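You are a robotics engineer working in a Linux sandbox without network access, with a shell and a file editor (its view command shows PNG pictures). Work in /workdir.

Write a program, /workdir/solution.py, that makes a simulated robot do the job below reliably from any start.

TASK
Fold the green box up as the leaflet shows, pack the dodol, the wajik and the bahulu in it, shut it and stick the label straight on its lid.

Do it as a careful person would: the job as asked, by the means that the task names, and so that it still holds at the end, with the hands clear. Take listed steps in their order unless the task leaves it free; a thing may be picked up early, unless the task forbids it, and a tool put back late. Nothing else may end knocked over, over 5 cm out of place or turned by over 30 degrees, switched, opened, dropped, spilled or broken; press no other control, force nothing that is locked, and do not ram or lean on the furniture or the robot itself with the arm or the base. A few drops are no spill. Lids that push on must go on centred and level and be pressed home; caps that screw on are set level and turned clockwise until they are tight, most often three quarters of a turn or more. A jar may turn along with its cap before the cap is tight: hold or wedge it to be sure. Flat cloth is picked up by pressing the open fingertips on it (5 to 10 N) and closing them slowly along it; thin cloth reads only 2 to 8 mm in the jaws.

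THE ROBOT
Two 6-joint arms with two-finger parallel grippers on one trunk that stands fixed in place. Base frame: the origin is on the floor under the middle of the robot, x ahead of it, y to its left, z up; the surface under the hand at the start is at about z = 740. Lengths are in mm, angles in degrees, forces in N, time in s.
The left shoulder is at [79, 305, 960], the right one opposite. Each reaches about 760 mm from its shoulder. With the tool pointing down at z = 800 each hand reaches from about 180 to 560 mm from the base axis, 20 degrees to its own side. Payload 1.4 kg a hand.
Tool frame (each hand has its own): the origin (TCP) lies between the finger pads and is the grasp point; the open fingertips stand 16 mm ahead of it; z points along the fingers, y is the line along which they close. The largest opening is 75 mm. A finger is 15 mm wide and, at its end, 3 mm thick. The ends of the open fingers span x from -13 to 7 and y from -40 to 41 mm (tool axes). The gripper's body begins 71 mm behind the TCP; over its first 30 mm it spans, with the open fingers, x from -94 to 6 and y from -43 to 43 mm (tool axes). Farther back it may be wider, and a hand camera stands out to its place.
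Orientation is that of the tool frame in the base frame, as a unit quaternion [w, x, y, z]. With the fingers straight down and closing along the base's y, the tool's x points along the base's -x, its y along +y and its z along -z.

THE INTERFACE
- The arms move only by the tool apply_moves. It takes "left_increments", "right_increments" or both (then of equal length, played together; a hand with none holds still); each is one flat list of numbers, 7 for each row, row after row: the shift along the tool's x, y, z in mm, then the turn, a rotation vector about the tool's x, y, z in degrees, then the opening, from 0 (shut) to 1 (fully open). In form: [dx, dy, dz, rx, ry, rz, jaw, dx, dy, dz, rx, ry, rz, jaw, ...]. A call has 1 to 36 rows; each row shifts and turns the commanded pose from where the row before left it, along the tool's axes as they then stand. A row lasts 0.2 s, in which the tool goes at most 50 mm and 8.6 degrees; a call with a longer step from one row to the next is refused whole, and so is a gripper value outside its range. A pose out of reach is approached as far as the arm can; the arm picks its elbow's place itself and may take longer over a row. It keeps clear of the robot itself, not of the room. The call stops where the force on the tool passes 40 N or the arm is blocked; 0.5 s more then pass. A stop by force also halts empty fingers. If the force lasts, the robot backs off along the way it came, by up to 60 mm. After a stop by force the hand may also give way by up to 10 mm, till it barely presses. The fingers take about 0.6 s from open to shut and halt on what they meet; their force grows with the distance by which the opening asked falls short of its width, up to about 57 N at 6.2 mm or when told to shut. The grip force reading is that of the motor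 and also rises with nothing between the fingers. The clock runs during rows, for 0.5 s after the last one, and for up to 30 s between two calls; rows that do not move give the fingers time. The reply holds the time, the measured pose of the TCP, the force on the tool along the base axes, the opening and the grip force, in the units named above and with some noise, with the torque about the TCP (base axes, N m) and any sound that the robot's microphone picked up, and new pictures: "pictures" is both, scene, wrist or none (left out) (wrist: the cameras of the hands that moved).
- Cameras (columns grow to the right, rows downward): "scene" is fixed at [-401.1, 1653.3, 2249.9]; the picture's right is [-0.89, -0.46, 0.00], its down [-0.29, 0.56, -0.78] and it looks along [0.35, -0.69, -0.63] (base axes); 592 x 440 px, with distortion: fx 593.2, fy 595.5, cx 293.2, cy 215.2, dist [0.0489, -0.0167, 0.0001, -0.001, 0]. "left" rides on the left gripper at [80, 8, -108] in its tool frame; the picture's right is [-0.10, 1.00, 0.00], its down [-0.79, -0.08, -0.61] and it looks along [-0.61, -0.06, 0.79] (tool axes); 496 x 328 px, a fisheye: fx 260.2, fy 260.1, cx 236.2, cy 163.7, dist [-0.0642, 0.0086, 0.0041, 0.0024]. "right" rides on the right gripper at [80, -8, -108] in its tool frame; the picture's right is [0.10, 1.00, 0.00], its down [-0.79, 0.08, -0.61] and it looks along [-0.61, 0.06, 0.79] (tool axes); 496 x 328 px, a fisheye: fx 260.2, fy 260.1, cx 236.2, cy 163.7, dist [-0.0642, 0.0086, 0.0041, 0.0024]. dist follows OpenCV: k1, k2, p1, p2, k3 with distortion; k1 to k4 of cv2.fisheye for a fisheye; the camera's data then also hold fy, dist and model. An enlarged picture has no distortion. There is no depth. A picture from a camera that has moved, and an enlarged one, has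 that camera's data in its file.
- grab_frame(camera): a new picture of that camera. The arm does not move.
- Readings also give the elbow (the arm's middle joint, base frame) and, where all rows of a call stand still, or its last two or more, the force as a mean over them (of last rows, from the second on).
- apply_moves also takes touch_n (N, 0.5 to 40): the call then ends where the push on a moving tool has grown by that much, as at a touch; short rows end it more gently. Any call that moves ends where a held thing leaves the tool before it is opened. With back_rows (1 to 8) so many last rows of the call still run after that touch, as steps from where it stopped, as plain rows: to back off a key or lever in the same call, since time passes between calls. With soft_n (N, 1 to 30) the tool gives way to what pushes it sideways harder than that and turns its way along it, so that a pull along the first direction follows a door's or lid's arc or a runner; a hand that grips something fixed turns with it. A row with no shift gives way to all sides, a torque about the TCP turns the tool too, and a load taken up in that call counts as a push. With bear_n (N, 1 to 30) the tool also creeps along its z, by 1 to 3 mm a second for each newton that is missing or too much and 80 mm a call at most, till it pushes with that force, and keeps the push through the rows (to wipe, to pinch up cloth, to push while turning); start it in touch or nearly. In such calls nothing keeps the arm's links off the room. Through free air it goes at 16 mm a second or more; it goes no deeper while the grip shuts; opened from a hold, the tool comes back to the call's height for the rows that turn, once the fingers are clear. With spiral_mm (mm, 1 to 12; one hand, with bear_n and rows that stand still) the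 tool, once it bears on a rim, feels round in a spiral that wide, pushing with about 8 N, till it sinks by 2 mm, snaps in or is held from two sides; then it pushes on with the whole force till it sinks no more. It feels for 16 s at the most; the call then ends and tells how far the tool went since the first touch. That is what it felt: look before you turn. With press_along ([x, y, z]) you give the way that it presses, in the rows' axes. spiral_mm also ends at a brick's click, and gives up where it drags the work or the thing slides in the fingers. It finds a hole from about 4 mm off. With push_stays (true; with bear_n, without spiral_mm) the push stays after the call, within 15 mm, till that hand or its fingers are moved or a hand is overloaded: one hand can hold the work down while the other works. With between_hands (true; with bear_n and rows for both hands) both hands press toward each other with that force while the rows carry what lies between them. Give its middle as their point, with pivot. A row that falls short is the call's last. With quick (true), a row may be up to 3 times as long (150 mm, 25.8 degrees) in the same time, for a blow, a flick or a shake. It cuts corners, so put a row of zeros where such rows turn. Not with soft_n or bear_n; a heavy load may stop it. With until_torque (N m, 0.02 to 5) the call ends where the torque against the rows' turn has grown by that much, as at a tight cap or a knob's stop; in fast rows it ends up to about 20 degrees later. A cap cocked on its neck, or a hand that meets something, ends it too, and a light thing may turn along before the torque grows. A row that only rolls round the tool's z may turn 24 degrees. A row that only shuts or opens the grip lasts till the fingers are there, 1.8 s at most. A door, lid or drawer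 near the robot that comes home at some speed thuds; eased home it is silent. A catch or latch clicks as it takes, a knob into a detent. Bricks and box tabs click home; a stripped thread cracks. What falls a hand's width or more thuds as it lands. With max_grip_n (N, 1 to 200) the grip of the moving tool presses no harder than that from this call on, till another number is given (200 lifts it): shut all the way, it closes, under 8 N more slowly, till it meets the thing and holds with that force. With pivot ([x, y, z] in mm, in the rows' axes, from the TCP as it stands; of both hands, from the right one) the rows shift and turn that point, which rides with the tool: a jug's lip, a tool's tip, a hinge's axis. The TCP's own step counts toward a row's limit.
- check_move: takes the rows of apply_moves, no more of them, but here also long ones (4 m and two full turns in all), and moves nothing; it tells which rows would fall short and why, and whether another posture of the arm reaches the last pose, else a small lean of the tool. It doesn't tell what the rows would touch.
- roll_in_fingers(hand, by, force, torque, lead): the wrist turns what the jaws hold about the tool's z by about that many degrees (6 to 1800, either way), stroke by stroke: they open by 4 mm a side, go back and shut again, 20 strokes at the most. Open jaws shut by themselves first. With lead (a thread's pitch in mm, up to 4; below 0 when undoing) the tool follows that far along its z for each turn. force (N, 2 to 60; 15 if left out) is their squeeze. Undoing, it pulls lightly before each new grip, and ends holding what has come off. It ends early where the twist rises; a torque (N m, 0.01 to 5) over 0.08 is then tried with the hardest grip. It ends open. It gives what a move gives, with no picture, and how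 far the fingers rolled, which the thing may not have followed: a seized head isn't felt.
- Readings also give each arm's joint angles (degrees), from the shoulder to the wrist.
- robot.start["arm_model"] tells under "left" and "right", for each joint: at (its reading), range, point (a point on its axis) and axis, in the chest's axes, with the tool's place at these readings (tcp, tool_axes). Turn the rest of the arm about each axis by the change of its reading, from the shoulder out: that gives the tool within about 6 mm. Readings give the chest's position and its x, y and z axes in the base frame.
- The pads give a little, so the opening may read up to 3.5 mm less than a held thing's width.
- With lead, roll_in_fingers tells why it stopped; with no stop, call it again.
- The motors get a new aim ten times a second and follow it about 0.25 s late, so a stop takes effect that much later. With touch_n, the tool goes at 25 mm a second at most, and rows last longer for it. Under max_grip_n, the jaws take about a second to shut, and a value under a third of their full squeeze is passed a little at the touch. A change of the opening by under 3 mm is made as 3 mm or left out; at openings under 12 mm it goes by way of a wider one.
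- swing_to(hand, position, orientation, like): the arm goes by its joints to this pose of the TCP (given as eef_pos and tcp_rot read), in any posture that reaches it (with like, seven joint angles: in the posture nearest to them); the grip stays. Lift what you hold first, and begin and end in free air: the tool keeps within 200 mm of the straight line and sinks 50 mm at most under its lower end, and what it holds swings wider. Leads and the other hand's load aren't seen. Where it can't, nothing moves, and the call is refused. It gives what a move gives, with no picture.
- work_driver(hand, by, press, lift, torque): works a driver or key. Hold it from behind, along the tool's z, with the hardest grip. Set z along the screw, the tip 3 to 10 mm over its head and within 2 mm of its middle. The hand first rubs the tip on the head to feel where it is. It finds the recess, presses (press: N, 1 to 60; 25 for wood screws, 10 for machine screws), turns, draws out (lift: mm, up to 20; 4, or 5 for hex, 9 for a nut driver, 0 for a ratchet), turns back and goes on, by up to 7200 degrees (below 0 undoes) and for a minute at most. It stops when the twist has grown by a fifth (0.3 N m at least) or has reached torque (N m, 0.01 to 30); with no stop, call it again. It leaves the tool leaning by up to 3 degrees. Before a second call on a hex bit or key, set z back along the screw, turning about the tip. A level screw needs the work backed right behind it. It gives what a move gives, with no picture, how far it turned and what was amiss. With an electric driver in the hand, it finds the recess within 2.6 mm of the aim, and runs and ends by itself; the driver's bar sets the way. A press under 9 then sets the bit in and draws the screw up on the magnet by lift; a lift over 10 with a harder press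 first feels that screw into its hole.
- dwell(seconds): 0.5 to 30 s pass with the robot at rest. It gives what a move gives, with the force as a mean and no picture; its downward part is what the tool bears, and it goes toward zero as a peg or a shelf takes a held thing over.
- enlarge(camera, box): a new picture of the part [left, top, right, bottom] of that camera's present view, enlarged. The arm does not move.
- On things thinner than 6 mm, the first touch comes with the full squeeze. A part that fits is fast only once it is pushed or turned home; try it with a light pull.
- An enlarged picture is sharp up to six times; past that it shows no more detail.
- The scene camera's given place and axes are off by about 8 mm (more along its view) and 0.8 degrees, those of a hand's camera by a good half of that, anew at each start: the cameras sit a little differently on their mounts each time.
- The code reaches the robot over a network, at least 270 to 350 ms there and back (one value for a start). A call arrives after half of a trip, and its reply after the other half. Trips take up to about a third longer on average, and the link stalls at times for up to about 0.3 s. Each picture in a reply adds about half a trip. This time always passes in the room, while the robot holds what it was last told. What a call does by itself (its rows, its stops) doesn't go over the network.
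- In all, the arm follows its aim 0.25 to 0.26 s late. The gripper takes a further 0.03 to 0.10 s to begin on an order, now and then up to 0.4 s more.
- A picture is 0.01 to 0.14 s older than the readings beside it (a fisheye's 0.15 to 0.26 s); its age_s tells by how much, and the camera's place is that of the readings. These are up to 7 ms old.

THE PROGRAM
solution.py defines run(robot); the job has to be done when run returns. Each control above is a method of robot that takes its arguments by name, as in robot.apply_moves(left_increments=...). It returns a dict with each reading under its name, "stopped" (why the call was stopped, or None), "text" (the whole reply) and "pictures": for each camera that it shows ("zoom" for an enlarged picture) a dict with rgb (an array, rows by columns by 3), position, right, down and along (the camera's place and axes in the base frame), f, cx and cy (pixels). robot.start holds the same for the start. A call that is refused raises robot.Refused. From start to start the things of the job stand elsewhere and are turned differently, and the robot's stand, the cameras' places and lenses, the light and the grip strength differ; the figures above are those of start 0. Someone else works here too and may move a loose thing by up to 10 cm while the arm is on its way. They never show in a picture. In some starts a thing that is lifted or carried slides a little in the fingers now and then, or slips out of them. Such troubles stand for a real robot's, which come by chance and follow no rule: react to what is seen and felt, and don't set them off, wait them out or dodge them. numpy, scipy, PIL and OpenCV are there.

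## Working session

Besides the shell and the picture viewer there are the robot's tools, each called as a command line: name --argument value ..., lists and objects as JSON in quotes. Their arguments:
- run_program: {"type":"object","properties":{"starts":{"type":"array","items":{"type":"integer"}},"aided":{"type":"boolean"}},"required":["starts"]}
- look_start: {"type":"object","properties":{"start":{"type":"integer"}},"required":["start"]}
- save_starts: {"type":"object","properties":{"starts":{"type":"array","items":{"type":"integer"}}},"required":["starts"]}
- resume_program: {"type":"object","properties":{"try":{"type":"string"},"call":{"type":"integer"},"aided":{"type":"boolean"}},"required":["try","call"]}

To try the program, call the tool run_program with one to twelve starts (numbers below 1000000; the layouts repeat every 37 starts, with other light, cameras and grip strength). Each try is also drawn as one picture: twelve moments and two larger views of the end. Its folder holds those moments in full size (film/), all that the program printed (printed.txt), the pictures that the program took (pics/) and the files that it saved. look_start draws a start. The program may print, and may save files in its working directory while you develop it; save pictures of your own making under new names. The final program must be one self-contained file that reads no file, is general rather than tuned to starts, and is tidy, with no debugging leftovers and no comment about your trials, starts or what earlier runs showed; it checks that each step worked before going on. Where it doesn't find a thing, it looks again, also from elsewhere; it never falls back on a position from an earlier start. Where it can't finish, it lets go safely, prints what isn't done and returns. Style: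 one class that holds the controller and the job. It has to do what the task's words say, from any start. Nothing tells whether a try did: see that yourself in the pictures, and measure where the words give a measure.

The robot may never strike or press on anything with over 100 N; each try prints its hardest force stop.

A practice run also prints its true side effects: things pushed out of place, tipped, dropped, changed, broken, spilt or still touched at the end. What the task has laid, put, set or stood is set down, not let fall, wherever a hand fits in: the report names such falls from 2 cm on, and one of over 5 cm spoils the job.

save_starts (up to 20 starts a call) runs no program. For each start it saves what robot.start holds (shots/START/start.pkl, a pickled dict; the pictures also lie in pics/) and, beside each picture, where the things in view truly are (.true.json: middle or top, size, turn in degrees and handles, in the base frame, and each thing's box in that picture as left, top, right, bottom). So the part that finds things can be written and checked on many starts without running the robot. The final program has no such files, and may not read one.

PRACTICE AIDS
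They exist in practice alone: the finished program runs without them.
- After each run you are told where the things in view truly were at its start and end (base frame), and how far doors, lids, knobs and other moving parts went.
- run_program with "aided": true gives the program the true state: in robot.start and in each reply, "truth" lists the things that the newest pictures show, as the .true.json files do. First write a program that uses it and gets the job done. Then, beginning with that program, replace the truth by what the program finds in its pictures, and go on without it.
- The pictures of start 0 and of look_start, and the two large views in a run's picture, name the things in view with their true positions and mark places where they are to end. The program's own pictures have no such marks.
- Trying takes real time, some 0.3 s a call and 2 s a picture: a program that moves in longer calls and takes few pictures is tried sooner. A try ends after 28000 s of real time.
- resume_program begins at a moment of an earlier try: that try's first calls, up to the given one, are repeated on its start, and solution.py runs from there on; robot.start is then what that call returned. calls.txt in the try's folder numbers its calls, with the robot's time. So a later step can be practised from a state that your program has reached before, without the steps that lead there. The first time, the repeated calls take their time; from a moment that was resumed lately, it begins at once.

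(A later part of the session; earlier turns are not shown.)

```bash
cd /workdir; cat src/15_room.py; grep -n "def inspect" -A48 src/20_vision.py; sed -n 1,50p src/10_arm.py; cat why.py; cat t75.py
```

```text
    # ---------------------------------------------------------------- clearance

    def build_gripper(self):
        """Balls (x, y, z, radius) that fill the shut fingers and the rest of the left hand."""
        finger, rim = [], []
        for depth in (2, 7, 13, 20, 28, 37, 47, 58, 70):
            r = np.interp(depth, (0, 28, 66), (1.5, 3.6, 11.5))
            back = -6.5 - 0.85 * depth + r
            row = np.linspace(back, 6.5 - r, 2 + int((6 - back) / max(2 * r, 11)))
            finger += [(x, r, -depth, r) for x in row]
            rim += [depth in (2, 37, 70) and x in (row[0], row[-1]) for x in row]
        palm = [(x, y, -96, 14) for x in (-80, -56, -32, -8) for y in (-30, -10, 10, 30)]
        rest = [(-44, 0, z, 31) for z in (-136, -161, -186)] + [(x, 5, -142, 7) for x in (0, 20, 40, 60)] + [(86, 8, -135, 16)]
        self.fingers = np.vstack([finger, np.array(finger) * (1, -1, 1, 1)])
        self.hand = np.vstack([self.fingers, palm, rest])
        self.radii = np.r_[self.hand[:, 3], 31, 29, 35, 35, [32] * 6]
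        self.rim = np.flatnonzero(rim * 2 + [abs(ball[1]) > 20 for ball in palm] + [True] * (len(rest) + 9) + [False])

    def hand_balls(self, h, goal, jaw):
        """Centres of the balls that fill a hand."""
        opening = np.sign(self.hand[:, 1]) * (np.arange(len(self.hand)) < len(self.fingers))
        return carry(goal, self.hand[:, :3] * (1, SIDE[h], 1)
                     + Y * (opening * SIDE[h] * np.asarray(jaw)[..., None] / 2)[..., None])

    def balls(self, h, q, jaw):
        """Centres of the balls that fill an arm, in its own reckoning."""
        tool, points, axes = self.chain(self.arms[h], q)
        wrist = carry(tool, (-44, 0, -183))
        out = unit(points[..., 4, :] - wrist)
        more = [wrist + out * 45, wrist + out * 68] + [points[..., 3, :] + axes[..., 3, :] * d for d in (12, -12)]
        more += [points[..., 3, :] + (points[..., 2, :] - points[..., 3, :]) * t for t in np.linspace(0.2, 1, 5)]
        more.append(points[..., 1, :])
        return np.concatenate([self.hand_balls(h, tool, jaw), np.stack(more, -2)], -2)

    def true_balls(self, h, q, jaw):
        a = self.arms[h]
        return carry(self.base(a, a.learnt), self.balls(h, q + a.learnt[:6] + a.learnt[18:] * self.torques(a, q), jaw))

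    def body(self, h, q, jaw, push=0):
        """An arm's balls as the robot reckons them from its orders, and as they truly are."""
        return np.stack([self.balls(h, q + push * (SOFTNESS + GIVE), jaw), self.true_balls(h, q, jaw)], -3)

    def stance(self, h):
        a = self.arms[h]
        return self.body(h, a.q, a.jaw, a.push)

    def slabs(self, angles=None, place=np.eye(4)):
        """The panels that stand off the table and the sweets in the box, as slabs (pose, low corner, high corner)."""
        return {**{name: (place @ fold, np.r_[panel.outline.min(0), 0] + 18 * Y * ("wing" in name),
                           np.r_[panel.outline.max(0), 2 * HALF_CARD])
                   for (name, panel), fold in zip(self.panels.items(), self.folded(angles).values())
                   if (panel.outline @ fold[2, :2]).max() + fold[2, 3] > 8},
                **{name: block(place @ spot, SWEET) for name, spot in self.packed.items()}}

    def box_slabs(self):
        return self.slabs(place=self.box) if self.box_places else {}

    def gap(self, centres, slabs, touch=()):
        """What balls have to spare from slabs. The fingers may come nearer, and may touch some."""
        is_finger = np.arange(centres.shape[-2]) < len(self.fingers)
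        spare, gaps = self.radii[:len(is_finger)] + np.where(is_finger, 2, 7), np.full(centres.shape[:-2], 99.0)
        for name, (place, low, high) in slabs.items():
            first = len(self.fingers) if name in touch else 0
            distance = box_distance(carry(inv(place), centres[..., first:, :]), low, high)
            gaps = np.minimum(gaps, (distance - spare[first:]).min(-1))
        return gaps

    def room(self, body, touch=()):
        """What an arm has to spare from the robot's trunk and mast, its own shoulder, the table and the things that stand about."""
        true, count = body[..., 1, :, :], len(self.fingers)
        trunk = (box_distance(body[..., self.rim, :], *PLATE) - self.radii[self.rim]).min(-1) - (25, 8)
        above = true[..., 2] - self.radii - TABLE
        table = np.minimum(above[..., count:].min(-1) - 7, np.where(above[..., :count].min(-1) < -4, -9, 99))
        hand, (elbow, shoulder) = self.rim[:-9], np.moveaxis(body[..., 0, -2:, None, :], -3, 0)
        offs, along = body[..., 0, hand, :] - shoulder, unit(elbow - shoulder)
        own = norm(offs - along * np.maximum(dot(offs, along), 0)[..., None]) - self.radii[hand] - 62
        return np.min([trunk.min(-1), table, own.min(-1), true[..., 0].min(-1, where=abs(true[..., 1]) < 90, initial=200) - 95,
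                       self.gap(true, self.obstacles, touch)], 0)

    def apart(self, one, other):
        """What two arms have to spare from each other."""
        p, q, radii = one[..., self.rim, :], other[..., self.rim, :], self.radii[self.rim]
        square = dot(p, p)[..., None] + dot(q, q)[..., None, :] - 2 * p @ np.swapaxes(q, -1, -2)
        return ((np.sqrt(np.maximum(square, 0)) - radii - radii[:, None]).min((-1, -2)) - (29, 12)).min(-1)

    def between(self, a, start, end, step=38):
        """Rows of joint angles that lead evenly from one posture to another."""
        poses = self.chain(a, np.linspace(start, end, 9))[0]
        steps = six(inv(poses[:-1]) @ poses[1:])
        count = int(8 * max(norm(steps[:, 3:]).max() / step, norm(steps[:, :3]).max() / 8)) + 1
        return np.linspace(start, end, count + 1)[1:]

    def route(self, h, goal, jaw):
        """Rows of joint angles that take a hand to a pose through free air, or None."""
        a, other = self.arms[h], self.stance(OTHER[h])
        slabs = self.box_slabs()
        end = self.motor_angles(h, goal)[0]
        if self.apart(self.body(h, end, jaw), other) < min(self.apart(self.stance(h), other), -8):
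            return None

        def room(q):
            body = self.body(h, np.stack([q, q], 1), np.array([jaw, a.jaw]))
            true, tips = body[..., 1, :, :], body[..., 1, [0, len(self.fingers) // 2], :]
            return np.min([self.room(body), self.apart(body, other), self.gap(true, slabs), self.gap(tips, slabs) - a.load,
                           true[..., 2].min(-1) - TABLE - 12 - a.load], (0, 2))

        def tries():
            for ups in (0, 0), (0, 50), (50, 0), (50, 50), (50, 120), (120, 50), (120, 120), (200, 200):
                yield [shift(0, 0, up) @ p for p, up in zip((a.goal, goal), ups) if up]
            for height in 170, 220, 255, 290:
                yield [shift(0, 0, max(TABLE + height - p[2, 3], 10)) @ p for p in (a.goal, goal)]
            for back in 40, 90:
                yield [a.goal @ shift(0, 0, -back), goal @ shift(0, 0, -back)]
            for _ in range(150):
                ends = [[p @ shift(0, 0, -self.random.uniform(20, 110)), shift(0, 0, self.random.uniform(20, 70)) @ p][self.random.integers(2)]
                        for p in (a.goal, goal)]
                vias = shift(self.random.normal(0, 55, 3) + self.random.normal(0, 45, (2, 3)) + (0, 40 * SIDE[h], 70)) @ ends
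                yield [p for p in (ends[0], *vias, ends[1]) if self.random.random() < 0.7]
            swerves = self.random.normal(0, (30, 25, 30, 30, 20, 15), (3, 1500, 6))
            shares = np.sort(self.random.uniform(0.2, 0.9, (2, 1500, 1)), 0)
            vias = self.true_pose(a, a.q + (end - a.q) * shares + swerves[0] + 0.4 * swerves[1:], a.learnt)
            stops, spare = self.motor_angles(h, vias)
            for k in np.flatnonzero((spare > 0).all(0) & (room(stops[0]) > 12) & (room(stops[1]) > 12))[:150]:
                up = shift(0, 0, self.random.uniform(15, 50))
                yield [up @ a.goal, *vias[:, k], up @ goal][int(self.motor_angles(h, up @ a.goal)[1] < 0):]

        first, last = room(np.array([a.q, end]))
        best, best_spare = None, -99
        for k, vias in enumerate(tries()):
            stops, spare = self.motor_angles(h, np.array([*vias, goal]))
            if spare[:-1].min(initial=9) < 0:
                continue
            path = np.vstack([self.between(a, p, q, 19) for p, q in zip([a.q, *stops], stops)])
            count = np.arange(len(path))
            spare = (room(path) - np.min([first + count * 1.5, last + count[::-1] * 1.5, 13.5 + 0 * count], 0)).min()
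            if spare > best_spare:
                best, best_spare = stops, spare
            if best_spare > -1.5 - min(k, 165) / 13:
                return np.vstack([self.between(a, p, q) for p, q in zip([a.q, *best], best)])
        return None

    def travel(self, h, goal, jaw=None):
        a = self.arms[h]
        jaw = a.jaw if jaw is None else jaw
        path = self.route(h, goal, jaw)
        if path is None and self.park(h):
            path = self.route(h, goal, jaw)
        if path is None:
            raise Snag(f"the {h} hand has no free way")
        self.follow(h, path, goal, jaw)

    def follow(self, h, path, goal, jaw):
        a = self.arms[h]
        if a.adrift:
            self.anchor(h)
        a.goal, a.jaw, a.effort, a.push, orders = goal, jaw, np.zeros(7), np.zeros(6), []
        for q in path:
            a.q, a.sense = q, np.clip(a.sense + (q - a.q) / 0.25, -1, 1)
            orders.append(self.order(a))
        self.send({h: orders})

    def parked(self, h):
        return norm(self.arms[h].goal[:3, 3] - PARK * (1, SIDE[h], 1)) < 40

    def park(self, h):
        """Takes a hand to its own side of the table, if there is a way. Tells whether it went."""
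        a, goal = self.arms[h], pose(aimed(-Z, (-1, -0.3 * SIDE[h], 0)), PARK * (1, SIDE[h], 1))
        path = None if self.parked(h) else self.route(h, goal, a.jaw)
        if path is not None:
            self.follow(h, path, goal, a.jaw)
        return path is not None

    def reach(self, h, goal, jaw=None, body=None):
        """Brings a hand to a pose, with the other one out of the way of it and of its work."""
        jaw = self.arms[h].jaw if jaw is None else jaw
        body = self.body(h, self.motor_angles(h, goal)[0], jaw) if body is None else body
        if self.apart(body, self.stance(OTHER[h])).min() < 25 or self.route(h, goal, jaw) is None:
            if not self.park(OTHER[h]) and not self.parked(OTHER[h]) and self.park(h):
                self.park(OTHER[h])
        self.travel(h, goal, jaw)
381:    def inspect(self, h, after, disturbed=(), mishaps=()):
382-        """Finds out how the creases stand that a step should have brought to these angles."""
383-        after = {name: angle for name, angle in after.items() if name in self.unsure}
384-        before = {name: self.angles[name] for name in after}
385-        guesses = [{name: before[name] + (after[name] - before[name]) * t for name in after} for t in (1, 0, 0.55, 1.25)]
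386-        guesses[2:] = mishaps or guesses[2:]
387-        self.angles.update(after)
388-        self.unsure.update({name: max(self.unsure[name], 2.5) for name in self.unsure if abs(self.angles[name]) > 8})
389-        names = [name for name in after if "top" not in name]
390-        doubts = {**dict.fromkeys(disturbed, 7.0), **dict.fromkeys(after, 3.0), **dict.fromkeys(names, 12.0)}
391-        self.unsure.update({name: doubt for name, doubt in doubts.items() if name in self.unsure})
392-        middle = np.mean([carry(self.folded()[name], [*self.panels[name].outline.mean(0), 0]) for name in ["floor", *names]], 0)
393-        for attempt in range(9):
394-            hand = h if attempt % 3 < 2 else OTHER[h]
395-            if attempt or self.insight(hand, self.arms[hand].goal, names) < 0.7:
396-                goals, far = self.vantages(hand, carry(self.box, middle), (190, 290) if attempt < 2 else (250, 380))
397-                near = np.argsort(far + (far < 35 * bool(attempt)) * 500)[:30]
398-                if not len(near):
399-                    continue
400-                best = max(near, key=lambda k: self.insight(hand, goals[k], names) - far[k] / 400 + self.random.uniform(0, 0.1))
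401-                with suppress(Snag):
402-                    self.reach(hand, goals[best], OPEN)
403-            fit = self.look(hand, guesses=guesses if after else ({},))
404-            if fit and fit.stray < 25 + 10 * attempt and all(
405-                    fit.doubt[name] < 4 + 5 * ("inner" in name) and fit.seen[name].sum() >= 0.4 * len(fit.seen[name]) for name in names):
406-                return True
407-            self.unsure.update(dict.fromkeys(names, 12.0))
408-        return False
409-
410-    def calibrate(self, h, count):
411-        """Looks at the flat blank from postures that differ widely. Returns the views."""
412-        a, n, views = self.arms[h], 3000, []
413-        tips = np.c_[self.random.uniform(220, 470, n), self.box[1, 3] + self.random.uniform(-240, 240, n),
414-                     TABLE + self.random.uniform(95, 190, n)]
415-        goals = pose(spin(np.c_[self.random.uniform(-42, 42, (n, 2)), np.zeros(n)], 1.0)
416-                     @ spin(Z, self.random.uniform(-180, 180, n)) @ spin(Y, 180.0), tips)
417-        q, spare = self.motor_angles(h, goals)
418-        goals, q = goals[spare > 8], q[spare > 8]
419-        local = carry(inv(goals @ a.mount) @ self.box, self.edges.points[::6])
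420-        pixels = project(self.robot.start["pictures"][h], local)
421-        good = (((pixels > 10) & (pixels < (485, 230))).all(-1) & (local[..., 2] > 0)).mean(-1) > 0.55
422-        body = self.body(h, q[good], OPEN)
423-        good[good] = np.minimum(self.room(body), self.apart(body, self.stance(OTHER[h]))) > 25
424-        goals, q = goals[good], q[good] * (2, 2, 1.5, 1, 1, 0.5)
425-        chosen = [norm(q - q.mean(0)).argmax()]
426-        while len(chosen) < min(count, len(q)):
427-            chosen.append(norm(q[:, None] - q[chosen]).min(1).argmax())
428-        while chosen:
429-            nearest = min(chosen, key=lambda k: norm(q[k] - a.q * (2, 2, 1.5, 1, 1, 0.5)))

    def __init__(self, robot):
        self.robot = robot
        self.reply = robot.start
        self.arms = {h: self.read_arm(h) for h in HANDS}
        self.build_blank()
        self.build_gripper()
        self.angles = dict.fromkeys(self.panels, 0.0)
        self.unsure = dict.fromkeys(list(self.panels)[1:], 0.2)
        self.box_places = []
        self.touched = True
        self.looks = []
        self.obstacles = {}
        self.things = {}
        self.packed = {}
        self.lid_home = False
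        self.label_hold = None
        self.failures = {}
        self.margins = {}
        self.vetoes = []
        self.slack = 0
        self.clicks = 0
        self.table_edge = 0.0
        self.random = np.random.default_rng(0)
        for h in HANDS:
            self.resync(h)

    # ---------------------------------------------------------------- kinematics

    def read_arm(self, h):
        model = self.robot.start["arm_model"][h]
        used = [0, 1, 3, 4, 5, 6]
        chest = np.array(self.robot.start["chest position"]).round(-1)
        a = SimpleNamespace(at=np.array(model["at"])[used], range=np.array(model["range"])[used],
                            points=np.array(model["point"])[used] + chest,
                            axes=unit(np.array(model["axis"])[used]))
        a.tool = pose(Rotation.from_matrix(np.transpose(model["tool_axes"])).as_matrix(),
                      model["tcp"] + chest) @ shift(0, 0, TIP)
        a.cross = np.cross(np.eye(3), a.axes[:, None])
        a.wrist = a.points[5] + a.axes[5] * dot(a.points[4] - a.points[5], a.axes[5])
        a.ahead = np.cross(a.axes[1], Z) * np.sign(dot(np.cross(a.axes[1], Z), a.points[1] - a.points[0]))
        a.mount = inv(self.read_pose(h)) @ camera_pose(self.robot.start["pictures"][h])
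        a.learnt, a.mean, a.weight = ARM_MEAN.copy(), ARM_MEAN.copy(), np.diag(ARM_SPREAD ** -2.0)
        a.jaw, a.load, a.white = self.reply[h + "_grip_width"], 0, None
        a.told, a.adrift = self.read_pose(h), False
        return a

    def read_pose(self, h):
        w, x, y, z = self.reply[h + "_tcp_rot"]
        return pose(Rotation.from_quat([x, y, z, w]).as_matrix(), self.reply[h + "_eef_pos"]) @ shift(0, 0, TIP)
exec(open('/workdir/ckl.py').read())
import builtins
P=builtins.print
def why(p, steps):
    P('box',p.box_places[-1],'edge %.0f'%p.table_edge,{k:round(v) for k,v in p.angles.items() if abs(v)>4}, p.failures)
    for r,s in steps:
        blk={}
        for h in HANDS:
            v=s.gaps[h].argmax()
            g={n:min(p.gap(p.hand_balls(h,s.goals[v,k],s.jaws[v,k]),{n:sl[n]},s.touch) for k,sl in enumerate(s.slabs) if n in sl) for n in set().union(*s.slabs)}
            blk[h[0]]={n:round(float(x)) for n,x in g.items() if x<3}
        P(' ',r,s.title,'ok',[(s.gaps[h]>0).sum().item() for h in HANDS],blk,'here',[len(p.variants(s,h,p.box,0,12)) for h in HANDS],
          'holders',[(p.holders(s).gaps[h]>0).sum().item() for h in HANDS] if s.held else '', 'arr',bool(p.arrange(s,p.box)))
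    grips=[(s.title,[len(p.variants(s,h,p.box,0,30)) for h in HANDS]) for s in p.handles()]; P('  grips',grips)
    places,far,before=p.slide_map(); ok=np.isfinite(far); P('  map',len(places),ok.sum())
def firstno(run):
    k=0
    for l in open(f'/workdir/runs/{run}/out.txt'):
        if l.startswith('steps'): k=int(l.split()[1])
        if 'no step can' in l: yield k,
def grab(p,f):
    got=[]; p.advance=lambda steps,move=False: got.extend(steps); f(); del p.advance; return got
exec(open('/workdir/why.py').read())
import glob
for run in ['046_start75','046_start45','046_start77','046_start81','046_start87']:
  ks=[int(m) for m in re.findall(r'steps (\d+) label',open(f'runs/{run}/out.txt').read())]
  for k in ks[1:2]:
    p=ck(run,k)
    if run.endswith('75'):
        L=p.things['label'][1]
        for hold,job in sorted(p.peels().items(),key=lambda x:x[1].cost):
            s=job.step; out=[]
            for key in (1,2,3,4):
                balls=p.hand_balls(job.hand,p.box@s.goals[job.index,key],s.jaws[job.index,key]); n=len(p.fingers)
                fr,lo,hi=p.obstacles['feeder']; d=box_distance(carry(inv(fr),balls),lo,hi)-p.radii[:len(balls)]
                out.append(f'{d[:n//2].min():.0f}/{d[n//2:n].min():.0f}/{d[n:].min():.0f}')
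            g=inv(L)@p.box@s.goals[job.index,2]
            sys.stdout.write(f'{hold} cost {job.cost:.0f} z {g[:3,2].round(2)} y {g[:3,1].round(2)} {out}\n')
        sys.stdout.write(f"{p.obstacles['feeder'][1:]} {p.obstacles['label'][1:]}\n")
        sys.stdout.write(str((inv(L)@p.where('right')).round(2))+'\n')
    else: sys.stdout.write(f'{run} {getattr(p,"label_hold",None)}\n')
```

```bash
cd /workdir; grep -n "def spot_label" -A75 src/25_things.py; ls runs/046_start85 | tail -30; ./sq.sh 046_start85 170 | tail -22
```

```text
46:    def spot_label(self, view, middle, reach, on_lid=False):
47-        """The pose of the light label within reach of a point: on the dark lid, or standing out from the dark feeder."""
48-        red, eye = view.rgb[..., 0] / np.percentile(view.rgb[..., 0], 90), self.eye(view)
49-        light = np.where(view.free & (on_lid | (view.green < 0.2 * view.light + 3)), red, np.nan)
50-
51-        def shades(places, points):
52-            frames = inv(eye) @ planar(*places.T, middle[2])
53-            return sample(light, project(view.camera, carry(frames, np.c_[points, 0 * points[:, 0]])))
54-
55-        def share(hits, values):
56-            return hits.sum(1) / (hits.shape[1] - 0.5 * np.isnan(values).sum(1))
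57-
58-        def match(places):
59-            paper, ground = shades(places, np.transpose(choices((-21, 0, 21), (-5, 10, 22, 33)))), shades(places, dark)
60-            around = shades(places, beyond)
61-            hidden = (carry(inv(planar(*places.T)), eye[:3, 3])[:, :2] - (0, 44)) @ np.sign(np.fix((beyond - (0, 44)) / 70)).T > 50
62-            below = eye[0, 3] + (carry(planar(*places.T), np.c_[beyond, 0 * beyond[:, 0]])[..., 0] - eye[0, 3]) * (eye[2, 3] - TABLE) / (eye[2, 3] - middle[2])
63-            around = np.where(hidden | (below < max(self.table_edge, PLATE[1][0] + 25) + 10) | on_lid, np.nan, around)
64-            return share(paper > 0.6, paper) * share(ground < 0.55, ground) ** 2 * (1 - (around < 0.45).sum(1) / 6).clip(0)
65-
66-        dark = np.transpose(choices((-46, -40, 40, 46), (2, 22, 44)))
67-        dark = np.vstack([dark, -dark] if on_lid else [dark, np.transpose(choices((-44, -15, 15, 44), (52, 70, 86)))])
68-        beyond = np.array([(x, y) for x in (-76, 76) for y in (5, 30, 58, 85)] + [(x, y) for x in (-44, -14, 14, 44) for y in (-56, 118)])
69-        places = np.stack(choices(*(np.arange(-reach, reach, 10.0) + v for v in middle[:2]), [0]), -1)
70-        places = places[(places[:, 0] > self.table_edge + 40) & (norm(places[:, :2] - eye[:2, 3]) < 1.8 * (eye[2, 3] - middle[2]))]
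71-        ring = np.c_[cos(np.arange(0, 360, 30)), sin(np.arange(0, 360, 30))]
72-        places = places[((shades(places, 20 * ring) > 0.6).sum(1) > 6) & ((shades(places, 56 * ring) < 0.55).sum(1) > 3)]
73-        if not len(places):
74-            return None
75-        places = (places[:, None] + np.outer(np.arange(0, 360, 15), Z)).reshape(-1, 3)
76-        places = places[np.argsort(-match(places))[:8]]
77-        rim = np.array([(1, -1), (1, 1), (-1, 1), (-1, -1), (1, -1)]) * LABEL / 2
78-        points, ways = dotted(rim if on_lid else np.maximum(rim[:4], (-99, -6)), 5)
79-        for size in (6, 4, 3, 2, 1, 0.6, 0.4):
80-            places = np.vstack([places, np.repeat(places, 60, 0) + self.random.normal(0, size, (60 * len(places), 3))])
81-            inner, outer = (shades(places, points + ways[:, ::-1] * (d, -d)) for d in (-min(size, 1) - 0.6, size + 0.8))
82-            places = places[np.argsort(-np.nan_to_num(inner - outer).mean(1) - match(places) * min(size / 2, 1))[:8]]
83-        return planar(*places[0], middle[2]) if match(places[:1])[0] > 0.75 else None
84-
85-    def seek_label(self):
86-        """Finds the label on its feeder and looks at it from close by."""
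87-        for attempt in range(20):
88-            place = self.things.get("label", (0, None))[1]
89-            if place is not None and attempt % 5 < 4:
90-                view = self.view_of("right", place, np.r_[LABEL + 30, 0], (190, 260))
91-            else:
92-                place = planar(self.table_edge + self.random.uniform(80, 380), self.random.uniform(-480, -200), 0)
93-                view = self.view_of("right", place, np.array([200, 200, 0]), (340, 430))
94-            if view and self.note_label(view) < 300 and norm(six(inv(place) @ self.things["label"][1]) * (3, 3, 3, 1, 1, 1)) < 9:
95-                return
96-        raise Snag("the label can't be found")
97-
98-    def note_label(self, view):
99-        """Notes the label and its feeder if a view shows them. Returns how far from the camera they are."""
100-        place = self.spot_label(view, (self.table_edge + 300, -350, TABLE + FEEDER[2]), 330)
101-        if place is None:
102-            return 999
103-        self.note("label", place)
104-        self.note("feeder", place @ shift(0, 40, -FEEDER[2]))
105-        return norm(place[:3, 3] - self.eye(view)[:3, 3])
106-
107-    def in_tray(self, place):
108-        return self.angles["left outer"] > 60 and (abs(carry(inv(self.box), place[:3, 3])[:2]) < (80, 40)).all()
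109-
110-    def note(self, name, place, far=999):
111-        """Keeps a thing's pose, and from how far it was seen. A sweet may be in the box; with no pose it is in the hand."""
112-        for known in (self.things, self.obstacles, self.packed):
113-            known.pop(name, None)
114-        if place is None:
115-            return
116-        if name in SWEETS and self.in_tray(place):
117-            self.packed[name] = shift(0, 0, 2 * HALF_CARD) @ inv(self.box) @ place
118-        else:
119-            self.things[name] = far, place
120-            self.obstacles[name] = block(place, {"feeder": FEEDER + 4, "label": np.r_[LABEL, 1]}.get(name, SWEET))
121-
z0354.png
z0383.png
z0388.png
z0399.png
z0401.png
z0403.png
z0417.png
z0555.png
z0557.png
z0566.png
z0568.png
z0585.png
z0590.png
z0600.png
z0605.png
z0650.png
z0654.png
z0663.png
z0665.png
z0683.png
z0688.png
z0692.png
z0694.png
z0696.png
z0715.png
z0719.png
z0723.png
z0725.png
z0728.png
z0730.png
981 roll left l [379 74 -128] c329 ~!STOPPED stopped in row 14 (left hand): the held thing left the tool; t !SOUND heard click, click | front=89(75) back=87(76) rfe=72(75
1076 slide by front r [383 75 -129] to [403 114 -113] c363 | front=91(90)
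1097 fold right inner from 56 to 95 r [400 114 -113] c370 | rbe=62(66) ri=43(43)
1117 raise right r [398 113 -114] c381 | rbe=63(84) ro=45(89)
1152 roll right r [397 117 -115] c398 !STOPPED stopped in row 1 (right hand): the arm was blocked; the comman !STOPPED stopped in row 1 (right hand): the arm was blocked;
1261 put the dodol l [396 116 -115] c441
1314 put the wajik l [396 117 -115] NONE c470
1358 put the wajik l [395 118 -116] c499
1384 make room l [396 119 -115] c513
1429 put the bahulu l [396 119 -115] c539
1450 push the wajik in l [396 120 -114] c551
1469 push the dodol in l [397 117 -115] c562
1486 slide by front r [398 120 -115] to [378 159 -91] c574
1509 bend left wing at -18 l [383 158 -92] c584 | lw=92(92)
1553 bend right wing at 18 r [386 154 -91] c599 | rw=91(93)
1600 slide by front l [386 154 -92] to [446 154 -108] c612
1624 fold the tuck r [440 155 -108] NONE c620 | tuck=59(60) !SNAG NOSTEP !SNAG NOSTEP !SNAG NOSTEP
1699 slide by front r [441 153 -108] to [421 93 -132] c639
1717 shut the lid r [426 92 -132] c646 | lid=25(22) !SNAG NOSTEP | lid=25(22) !SNAG NOSTEP !SNAG NOSTEP | lid=25(22)
1791 shut the lid r [406 106 -134] c679 | lid=64(61) !SNAG NOSTEP | tuck=102(106) !SNAG NOSTEP | tuck=100(106) !SNAG NOSTEP | tuck=99(106)
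1850 shut the lid l [404 105 -133] c711 | lid=90(91)
1899 press the lid home l [422 87 -133] c735 | lid=91(91) tuck=85(89) !SNAG the label can't be brought to the lid !SNAG the label can't be brought to the lid !SNAG the la
```

```bash
cd /workdir; cat > e1.py <<'EOF'
from ed import edit
edit('01_const.py',
 ('LABEL_GRIP, LABEL_DRAG, LID = 23.0,','LABEL_GRIP, LABEL_DRAG, LID = 25.0,'),
 ('PATIENCE = 2300','PATIENCE = 2650'))
edit('10_arm.py',
 ('''        self.label_hold = None
''','''        self.label_hold, self.label_grip = None, LABEL_GRIP
        self.history = []
        self.unseen = 0
'''))
edit('20_vision.py',
 ('''for name in names):
                return True
            self.unsure.update(dict.fromkeys(names, 12.0))
        return False
''','''for name in names):
                self.unseen = 0
                return
            self.unsure.update(dict.fromkeys(names, 12.0))
        self.unseen += 1
'''))
edit('60_work.py',
 ('''if self.reply["t"] > PATIENCE:''','''if self.reply["t"] > PATIENCE or self.unseen > 4:'''))
edit('30_plan.py',
 ('''    def slide(self, job):
        self.begin(job)
        self.pinch(job)
        grip = job.step.phases["pinch"][-1]["goal"][job.index] @ job.slip
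        self.move({job.hand: [to(place @ grip, force=-1.5 * Z) for place in job.way[1:]] + [to(rows=2)]}, 16)
''','''    def slide(self, job):
        """Takes the box along a way: by a pinched flap, or ahead of open fingers."""
        other, pinched = OTHER[job.hand], "pinch" in job.step.phases
        if min(self.gap(self.stance(other)[1], self.slabs(place=place)) for place in job.way) < 20:
            self.park(other)
        self.begin(job)
        self.pinch(job) if pinched else self.play(job, "near")
        grip = job.step.phases["pinch" if pinched else "near"][-1]["goal"][job.index] @ job.slip
        self.move({job.hand: [to(place @ grip, force=-1.5 * Z * pinched) for place in job.way[1:]] + [to(rows=2)]}, 16 if pinched else 8)
'''))
edit('40_fold.py',
 ('''        steps, flat = [], self.angles["back"] < 70
''','''        steps, flat, at_brink = [], self.angles["back"] < 70, self.box_room(self.box[None])[0, -1] < 10
'''),
 ('''            for angle, extra in extras.items():
''','''            cost += 60 * max(self.box[0, :3] @ self.panels[name].way, 0) * (rest < 38 and at_brink)
            for angle, extra in extras.items():
'''),
 ('''        """Grips on the standing flaps, by which the box can be slid."""''',
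  '''        """Grips on the standing flaps, by which the box can be slid. Raising a low one pushes the box, best not toward the table's edge."""'''),
 (('''        ears = [[f"{side} {end} ear"''','''        if not steps and begun and a["back"] < 72'''),
 '''        begun = [side for side in HANDS if 35 < self.flap_angle(side + " inner") < 170 and side not in flat]
        ears = [[ear for ear in (side + " back ear", side + " front ear")
                 if a[ear] < (57 if begun or self.slack > 4 or self.history.count("push " + ear) > 1 else 62)] for side in flat]
        steps = steps or [(rank, self.push_step, names[0], peak, 10) for names in ears if names
                          for rank, peak in ((0, 126), (1, 112)) if a[names[0]] < SET_SHARE * peak - 10]
'''),
 ('''        before, ended = dict(self.angles), not hasattr(job, "way")
''','''        before, ended = dict(self.angles), not hasattr(job, "way")
        self.history.append(job.step.title)
'''))
edit('50_pack.py',
 (('''        """Sets down the sweet that a hand carries."""''','''    def put_step('''),
 '''        """Sets down the sweet that a hand carries: in the box toward the back wall, so that the tuck finds room in front."""
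        h, a, name, spot = job.hand, self.arms[job.hand], job.step.name, job.step.places[job.index]
        self.begin(job)
        self.check_grip(h, name)
        job.place = planned = shift(-self.slipped(job, self.shoot(h)) * (1, 1, 0)) @ job.place
        self.play(job, "near")
        self.settle(h)
        self.check_grip(h, name)
        if self.in_tray(planned @ spot) and self.motor_angles(h, planned @ shift(0, 8, 0) @ job.step.down[job.index])[1] > 1:
            job.place = planned @ shift(0, 8, 0)
        self.play(job, "down")
        self.move({h: to(force=-1.5 * Z, rows=2)})
        self.note(name, job.place @ spot @ shift(0, 0, -spot[2, 3]))
        a.load = 0
        self.play(job, job.step.phases["jaw"] + job.step.phases["up"][:1])
        job.place = planned
        self.play(job, job.step.phases["up"][1:])

'''),
 ('''            push = frames["tuck"][:3, 2] * self.moment("tuck", tuck) / 41 if clear else -Z * press * self.moment("lid", lid) / WEDGE_LEVER
''','''            down = max(self.moment("lid", lid) / WEDGE_LEVER, np.interp(start, (0, 10), (WEDGE_PRESS, 0)))
            push = frames["tuck"][:3, 2] * self.moment("tuck", tuck) / 41 if clear else -Z * press * down
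'''),
 ('''    @staticmethod
    def label_grips(places):''','''    def label_grips(self, places):'''),
 ('pose(turns, -LABEL_GRIP * Y)','pose(turns, -self.label_grip * Y)'),
 ('free = LABEL[1] / 2 + LABEL_GRIP','free = LABEL[1] / 2 + self.label_grip'),
 ('''        step.kinds = kinds
        return step

    def peels(''','''        step.kinds = kinds
        for h in HANDS:
            fingers = self.hand_balls(h, self.box @ places @ grips, 44)[:, :len(self.fingers)]
            step.costs[h] += 3 * np.maximum(4 - self.gap(fingers, {"feeder": self.obstacles["feeder"]}), 0)
        return step

    def peels('''),
 (('''    def peel(self, job):''','''        self.play(job, "off")'''),
 '''    def peel(self, job):
        """Takes the label. If the fingers meet the feeder, they take it nearer to its end the next time."""
        h = job.hand
        self.approach(job)
        try:
            for phase in ("near", "on"):
                self.play(job, phase)
                self.settle(h)
            self.play(job, "pinch", max_grip_n=200)
        except Snag:
            self.label_grip = min(self.label_grip + 3, LABEL[1] / 2 - 9)
            raise
'''),
 ('step.costs[h] + extra.clip(max=0)','step.costs[h] + extra.clip(max=30)'),
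 (('''    def lay_job(self, holds):''','''    def lay(self, job):'''),
 '''    def shove_step(self, name):
        """Open fingers lie against a wall of the shut box, to push it."""
        panel, frame = self.panels[name], self.folded()[name]
        flip, lean = choices((1, -1), (0, 15, -15, 30, -30, 45, 58))
        inward = frame[:3, 2] * (1, 1, 0)
        turns = aimed(-Z * cos(lean[:, None]) + inward * sin(lean[:, None]), inward * flip[:, None])
        goals, depth = self.against(name, {}, turns, (panel.hinge + 34 * panel.way) * (1, 1, 0))
        above, clear = (shift(-inward * 12 + Z * up) @ goals for up in (55, 0))
        return self.step("push the box", self.slide, depth / 3 + abs(lean) / 10, tuple(self.panels),
                         above=[to(above, jaw=OPEN)], near=[to(clear), to(goals, step=6)], leave=[to(above)])

    def shove(self, step):
        """Pushes the shut box to where a step can be done, or else toward the middle of the table."""
        jobs, shares = [], np.linspace(0, 1, 7)
        for name in "front", "back", "left outer", "right outer":
            push, inward = self.shove_step(name), self.folded()[name][:3, 2] * (1, 1, 0)
            grips = sorted((job for h in HANDS if not self.arms[h].load for job in self.variants(push, h, self.box, 0, 30)), key=lambda job: job.cost)
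            for far, bend in zip(*choices((40, 70, 100, 130), (0, 0.15, -0.15))):
                turns = far * bend * shares
                way = self.box @ pose(spin(Z, turns), far * shares[:, None] * (spin(Z, turns / 2) @ inward))
                room = self.box_room(way)
                jobs += [self.slide_job(grips, way)] if (room >= np.minimum(room[0] - 2, 0)).all() else []
        jobs = sorted(filter(None, jobs), key=lambda job: norm(job.way[-1, :2, 3] - MIDDLE))
        if not jobs:
            self.slack = min(self.slack + 4, 32)
            raise Snag("the label can't be brought to the lid")
        step.held = False
        job = next((job for job in jobs if self.arrange(step, job.way[-1], 4)), jobs[self.random.integers(min(len(jobs), 3))])
        self.slide(job)
        self.inspect(job.hand, {})

    def lay_job(self, holds):
        """The best way to lay a label that is held in one of some ways: with the other hand's help, or else without.

        Where there is none, the box is pushed elsewhere.
        """
        step = self.lay_step(holds)
        for _ in range(3):
            for step.held in True, False:
                job = self.arrange(step, self.box)
                if job:
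                    return job
            self.shove(step)
        raise Snag("the label can't be brought to the lid")

'''))
edit('01_const.py',
 ('LID_PRESS, WEDGE_LEVER = 14, 18, 24, 153, 22.0, 45.0','LID_PRESS, WEDGE_LEVER, WEDGE_PRESS = 14, 18, 24, 153, 22.0, 45.0, 7.5'),
 ('''# The plate that carries the arms, and where the left hand waits.
PLATE, PARK = (np.array([-150, -600, 801]), np.array([151, 600, 864])), np.array([260, 420, 930])''',
 '''# The plate that carries the arms, where the left hand waits, and the middle of what both hands reach.
PLATE, PARK, MIDDLE = (np.array([-150, -600, 801]), np.array([151, 600, 864])), np.array([260, 420, 930]), np.array([370, 0])'''))
EOF
PYTHONPATH=. python3 e1.py; grep -n "inspect(" src/*.py ex/dev.py ex/x2.py ex/res.py; cat ckl.py; grep -n "^steps" runs/046_start85/out.txt | tail -5; ls runs/046_start85 | grep -v png; for r in 45 77 81 87 75; do ./sq.sh 046_start$r 100 | grep -E "shut the lid|label" | tail -3; done
```

```text
src/20_vision.py:381:    def inspect(self, h, after, disturbed=(), mishaps=()):
src/40_fold.py:487:        self.inspect(job.hand, job.step.after, job.step.disturbs, job.step.mishaps)
src/50_pack.py:161:            self.inspect(take.hand, {})
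src/50_pack.py:531:        self.inspect(job.hand, {})
src/60_work.py:43:                    self.inspect("left", {})
ex/x2.py:44:def _inspect(s, h, after, *more):
ex/x2.py:45:    s.robot.lately = set(); ok = Packer.inspect(s, h, after, *more); off = wrap(s.box_places[-1] - true_place(s))
ex/x2.py:78:    p.persist('label', p.stick_label, 10); p.persist('stay', p.shut_lid, 3); p.inspect('left', {'lid': 90}); say('ALL DONE')
import sys,glob
_a=sys.argv; sys.argv=_a[:1]
exec(open('/workdir/dry.py').read().split("if __name__")[0]); sys.argv=_a
def ck(run,k):
    global p
    state,start,truth,n=pickle.load(open(glob.glob(f'/workdir/runs/{run}/ck{k}_call*.pkl')[0],'rb'))
    p=Dry.__new__(Dry); p.__dict__.update(state); p.robot=SimpleNamespace(start=start,check_move=lambda **k:{},Refused=KeyError); p.log=[]; p.clock=0; p.ok=False; p.n=0; p.skip=None; p.truth=truth
    vars(p).setdefault("margins", {}); vars(p).setdefault("slack", 0)
    return p
523:steps 69 label
527:steps 70 label
531:steps 71 label
535:steps 72 label
539:steps 73 label
calls.txt
ck0_call40.pkl
ck10_call138.pkl
ck11_call146.pkl
ck12_call158.pkl
ck13_call165.pkl
ck14_call178.pkl
ck15_call187.pkl
ck16_call194.pkl
ck17_call208.pkl
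ck18_call216.pkl
ck19_call231.pkl
ck1_call40.pkl
ck20_call244.pkl
ck21_call252.pkl
ck22_call266.pkl
ck23_call273.pkl
ck24_call287.pkl
ck25_call298.pkl
ck26_call314.pkl
ck27_call322.pkl
ck28_call356.pkl
ck29_call366.pkl
ck2_call51.pkl
ck30_call374.pkl
ck31_call390.pkl
ck32_call419.pkl
ck33_call419.pkl
ck34_call449.pkl
ck35_call449.pkl
ck36_call478.pkl
ck37_call507.pkl
ck38_call507.pkl
ck39_call518.pkl
ck3_call62.pkl
ck40_call547.pkl
ck41_call547.pkl
ck42_call558.pkl
ck43_call569.pkl
ck44_call569.pkl
ck45_call577.pkl
ck46_call592.pkl
ck47_call607.pkl
ck48_call615.pkl
ck49_call625.pkl
ck4_call73.pkl
ck50_call628.pkl
ck51_call632.pkl
ck52_call635.pkl
ck53_call642.pkl
ck54_call666.pkl
ck55_call669.pkl
ck56_call672.pkl
ck57_call675.pkl
ck58_call697.pkl
ck59_call700.pkl
ck5_call84.pkl
ck60_call703.pkl
ck61_call706.pkl
ck62_call731.pkl
ck63_call742.pkl
ck64_call742.pkl
ck65_call750.pkl
ck66_call757.pkl
ck67_call764.pkl
ck68_call771.pkl
ck69_call778.pkl
ck6_call96.pkl
ck70_call785.pkl
ck71_call792.pkl
ck72_call799.pkl
ck73_call806.pkl
ck7_call108.pkl
ck8_call119.pkl
ck9_call127.pkl
film
log.pkl
out.txt
pics
printed.txt
solution.py
1825 shut the lid l [415 -77 -50] c683 | lid=89(77) tuck=90(100)
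1963 lay the label r [407 -86 -48] c752
1990 press the label on r [407 -88 -48] c768 | lid=91(91) tuck=100(89) !ALL DONE
1865 shut the lid r [431 39 -128] c682 | lid=89(91)
1990 lay the label l [423 33 -129] c739
2018 press the label on l [423 31 -129] c755 | lid=89(91) tuck=90(88) !ALL DONE
1898 shut the lid l [365 -102 -67] c720 | lid=89(91)
2038 lay the label r [364 -90 -66] c785
2068 press the label on r [365 -90 -66] c801 | lid=81(91) tuck=99(88) !ALL DONE
1865 shut the lid r [434 29 -128] c720 | lid=89(91)
1983 lay the label r [428 26 -127] c780
2013 press the label on l [428 25 -127] c796 | lid=89(91) tuck=86(88) !ALL DONE
1991 shut the lid r [445 80 -127] c756 | lid=89(91)
```

```bash
cd /workdir; cat > e1.py <<'EOF'
from ed import edit
edit('50_pack.py',
 (('''        Where there is none, the box is pushed elsewhere.''','''    def lay(self, job):'''),
 '''        Where there is none, the box is pushed elsewhere instead.
        """
        step = self.lay_step(holds)
        for step.held in True, False:
            job = self.arrange(step, self.box)
            if job:
                return job
        return self.shove(step)

'''),
 ('''        step.held = False
        job = next(''','''        job = next('''),
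 ('''            self.peel(peels[lay.hand, lay.step.kinds[lay.index]])
        self.lay(self.lay_job({self.label_hold: 0}))
        return False''','''            if not lay:
                return False
            self.peel(peels[lay.hand, lay.step.kinds[lay.index]])
        lay = self.lay_job({self.label_hold: 0})
        if lay:
            self.lay(lay)
        return False'''))
edit('60_work.py',('self.stick_label, 10)','self.stick_label, 14)'))
EOF
PYTHONPATH=. python3 e1.py; sed -i 's/ok = Packer.inspect(s, h, after, \*more);/Packer.inspect(s, h, after, *more); ok = s.unseen == 0;/; s/p.stick_label, 10/p.stick_label, 14/' ex/x2.py
cat >> ckl.py <<'EOF'
_ck=ck
def ck(run,k):
    p=_ck(run,k)
    for a,b in dict(label_grip=LABEL_GRIP,history=[],unseen=0).items(): vars(p).setdefault(a,b)
    return p
EOF
./mk.sh x2; cat ex/res.py; cat > t85.py <<'EOF'
exec(open('/workdir/why.py').read())
import time
p=ck('046_start85',65); P(p.box_places[-1], p.table_edge, {k:v[1][:2,3].round() for k,v in p.things.items()})
t=time.time(); peels=p.peels(); P({(k[0][0],int(k[1])):round(j.cost) for k,j in peels.items()})
holds={hold: job.cost for hold, job in peels.items()}
def sl(job): P('slide',job.hand,job.step.title,len(job.way),job.way[-1,:2,3].round(),round(heading(job.way[-1])),(job.step.goals[job.index,-2]).round(2)); p.box_places.append(np.r_[job.way[-1,:2,3],heading(job.way[-1])])
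p.slide=sl; p.inspect=lambda *a:0
for i in range(3):
    j=p.lay_job(holds); P(j and (j.hand,j.cost,bool(j.holder)), time.time()-t)
    if j: break
# map of where the label can be laid
step=p.lay_step(holds)
for yaw in (-133,-90,-50):
  P(yaw)
  for x in (300,340,380,420,460):
    row=''
    for y in (160,120,80,40,0,-40,-80,-120,-160):
        step.held=False; row+=' '+('L' if p.arrange(step,planar(x,y,yaw)) else '.')
    P(x,row)
EOF
python3 t85.py
```

```text
def resumed(robot, path):
    state, start, truth, n = pickle.load(open(path, 'rb'))
    p = Dev.__new__(Dev); p.__dict__.update(state); p.robot = Spy(robot); p.robot.start, p.robot.n = start, n; p.robot.truth = {**truth, **p.robot.truth}
    vars(p).setdefault("margins", {}); vars(p).setdefault("slack", 0)
    return p
def _press_tabs(s, job):
    s.watch = job.hand
    try: Packer.press_tabs(s, job)
    finally: s.watch = None
    say('TABS', job.step.title, 'clicks', s.clicks, 't', s.reply['t'])
    if not s.clicks: s.count[job.step.title] = s.count.get(job.step.title, 0) + NOCLICK
NOCLICK = 0.5
def _wait(s, seconds):
    Packer.wait(s, seconds)
    if vars(s).get('watch'): s.state(f'wait{seconds}', s.watch)
Dev.press_tabs, Dev.wait = _press_tabs, _wait
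[ 420.   87. -134.] 128.042555122703 {'label': array([ 248., -274.]), 'feeder': array([ 288., -270.])}
{}
slide left push the box 7 [347. -20.] -115 [[   1.    0.    0. -106.]
 [   0.   -1.    0.    0.]
 [   0.    0.   -1.   36.]
 [   0.    0.    0.    1.]]
None 1.3073184490203857
slide left push the box 7 [363.  16.] -115 [[ -1.   0.   0. 113.]
 [  0.   1.   0.   0.]
 [ -0.   0.  -1.  36.]
 [  0.   0.   0.   1.]]
None 1.6814734935760498
slide right push the box 7 [399.  -2.] -121 [[  0.   1.   0.   0.]
 [  1.   0.   0. -63.]
 [  0.   0.  -1.  35.]
 [  0.   0.   0.   1.]]
None 2.068532943725586
-133
300  . . . . . . . . .
340  . . . . . . . . .
380  . . . . . . . . .
420  . . . . . . . . .
460  . . . . . . . . .
-90
300  . . . . . . . . .
340  . . . . . . . . .
380  . . . . . . . . .
420  . . . . . . . . .
460  . . . . . . . . .
-50
300  . . . . . . . . .
340  . . . . . . . . .
380  . . . . . . . . .
420  . . . . . . . . .
460  . . . . . . . . .
```

```bash
cd /workdir; cat > t85.py <<'EOF'
exec(open('/workdir/why.py').read())
for k in (1,44,65):
    p=ck('046_start85',k); L=p.things['label'][1]; P(k,L[:3,3].round(1),round(heading(L),1),p.margins,p.slack,[(t.get('name'),t.get('middle'),t.get('turn')) for t in (p.truth.values() if isinstance(p.truth,dict) else p.truth) if 'abel' in str(t.get('name'))])
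    for g in (23,25):
        p.label_grip=g; P(g,{(k[0][0],int(k[1])):round(j.cost) for k,j in p.peels().items()})
p.label_grip=25
for draw in (1,0,-0.6):
    s=p.peel_step(draw); h='right'
    q,spare=p.motor_angles(h,p.box@s.goals); body=p.body(h,q,s.jaws); room=p.room(body,s.touch)
    _,_,slope,kind,_=p.label_grips(np.eye(4)[None])
    sc=np.minimum(spare.min(1)-2,room.min(1))
    for v in np.argsort(-sc)[:6]: P(draw,slope[v],kind[v],'gap',s.gaps[h][v].round(),'spare',spare[v].round(),'room',room[v].round())
EOF
python3 t85.py; grep -n "def motor_angles" -A28 src/10_arm.py
```

```text
1 [ 249. -273.  815.] -84.1 {} 0 [('label', None, None), ('label feeder', None, None)]
23 {}
25 {}
44 [ 249. -273.  815.] -84.1 {} 0 [('label', None, None), ('label feeder', None, None)]
23 {}
25 {}
65 [ 248. -274.  815.] -84.0 {} 0 [('label', None, None), ('label feeder', None, None)]
23 {}
25 {}
1 76 2 gap 99.0 spare [10.  3. -1. -1. -1. -0.  3. 14.] room [ 7.  5. -4.  6.  8. 11.  5. -2.]
1 76 7 gap 99.0 spare [ 9.  3. -1. -1. -1. -0.  3. 14.] room [ 8.  6. -5.  6.  8. 11.  9. -2.]
1 76 8 gap 99.0 spare [14.  8.  4.  4.  4.  4.  6. 15.] room [11.  0. -6.  1.  2.  1.  7.  1.]
1 76 9 gap 99.0 spare [ 5.  4. -0. -0. -0.  1.  4. 13.] room [ 7.  4. -6.  5.  5.  9.  5. -0.]
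1 76 10 gap 99.0 spare [21. 16. 12. 12. 12. 12. 12. 18.] room [ 2. -4. -4. -2. -2. -5. -7. 10.]
1 76 0 gap 99.0 spare [10.  4. -0. -0. -0.  1.  3. 14.] room [  9.   4. -10.   0.   4.   9.  10.  -0.]
0 76 10 gap 99.0 spare [19. 16. 12. 12. 12. 13. 15. 22.] room [ 0. -4. -4. -2. -2.  1. 10. 37.]
0 76 2 gap 99.0 spare [ 7.  3. -1. -1. -1.  1.  5. 17.] room [ 9.  5. -4.  6.  8. 14. 23. 26.]
0 76 7 gap 99.0 spare [ 7.  3. -1. -1. -1.  0.  5. 16.] room [12.  6. -5.  6.  8. 14. 27. 27.]
0 76 8 gap 99.0 spare [12.  8.  4.  4.  4.  5.  8. 18.] room [ 8.  0. -6.  1.  2.  6. 18. 30.]
0 76 9 gap 99.0 spare [ 7.  4. -0. -0. -0.  1.  6. 16.] room [ 9.  4. -6.  5.  5. 12. 22. 27.]
0 76 0 gap 99.0 spare [ 8.  4. -0. -0. -0.  1.  5. 17.] room [ 10.   4. -10.   0.   4.  11.  27.  27.]
-0.6 76 10 gap 99.0 spare [18. 16. 12. 12. 12. 13. 16. 24.] room [ 1. -4. -4. -2. -2.  5. 20. 53.]
-0.6 76 2 gap 99.0 spare [ 6.  3. -1. -1. -1.  1.  6. 19.] room [10.  5. -4.  6.  8. 16. 34. 43.]
-0.6 76 7 gap 99.0 spare [ 6.  3. -1. -1. -1.  1.  6. 18.] room [ 9.  6. -5.  6.  8. 16. 37. 44.]
-0.6 76 8 gap 99.0 spare [10.  8.  4.  4.  4.  6. 10. 20.] room [ 5.  0. -6.  1.  2.  9. 27. 47.]
-0.6 76 9 gap 99.0 spare [ 7.  4. -0. -0. -0.  2.  7. 17.] room [ 8.  4. -6.  5.  5. 14. 33. 44.]
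-0.6 76 0 gap 99.0 spare [ 6.  4. -0. -0. -0.  2.  7. 19.] room [  7.   4. -10.   0.   4.  12.  35.  45.]
120:    def motor_angles(self, h, goal):
121-        """The readings at which the fingertips truly are at these poses, and the reach to spare."""
122-        a = self.arms[h]
123-        true, spare = self.solve(a, inv(self.base(a, a.learnt)) @ goal)
124-        q = true - a.learnt[:6]
125-        q = q - a.learnt[18:] * self.torques(a, q)
126-        return q, np.minimum(spare, np.minimum(q - a.range[:, 0], a.range[:, 1] - q).min(-1))
127-
128-    def joints(self, h):
129-        """The joint angles as read, less what the arm gives under the force that it exerts."""
130-        a = self.arms[h]
131-        return self.solve(a, self.read_pose(h))[0] - GIVE * a.push
132-
133-    def where(self, h):
134-        """The true pose of the fingertips now."""
135-        return self.true_pose(self.arms[h], self.joints(h), self.arms[h].learnt)
136-
137-    def width(self, h):
138-        return self.reply[h + "_grip_width"]
139-
140-    # ---------------------------------------------------------------- moving
141-
142-    def resync(self, h):
143-        """Takes the hand's present pose for its aim."""
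144-        a = self.arms[h]
145-        a.effort, a.push, a.sense = np.zeros(7), np.zeros(6), np.zeros(6)
146-        a.q, a.goal = self.joints(h), self.where(h)
147-
148-    def anchor(self, h):
```

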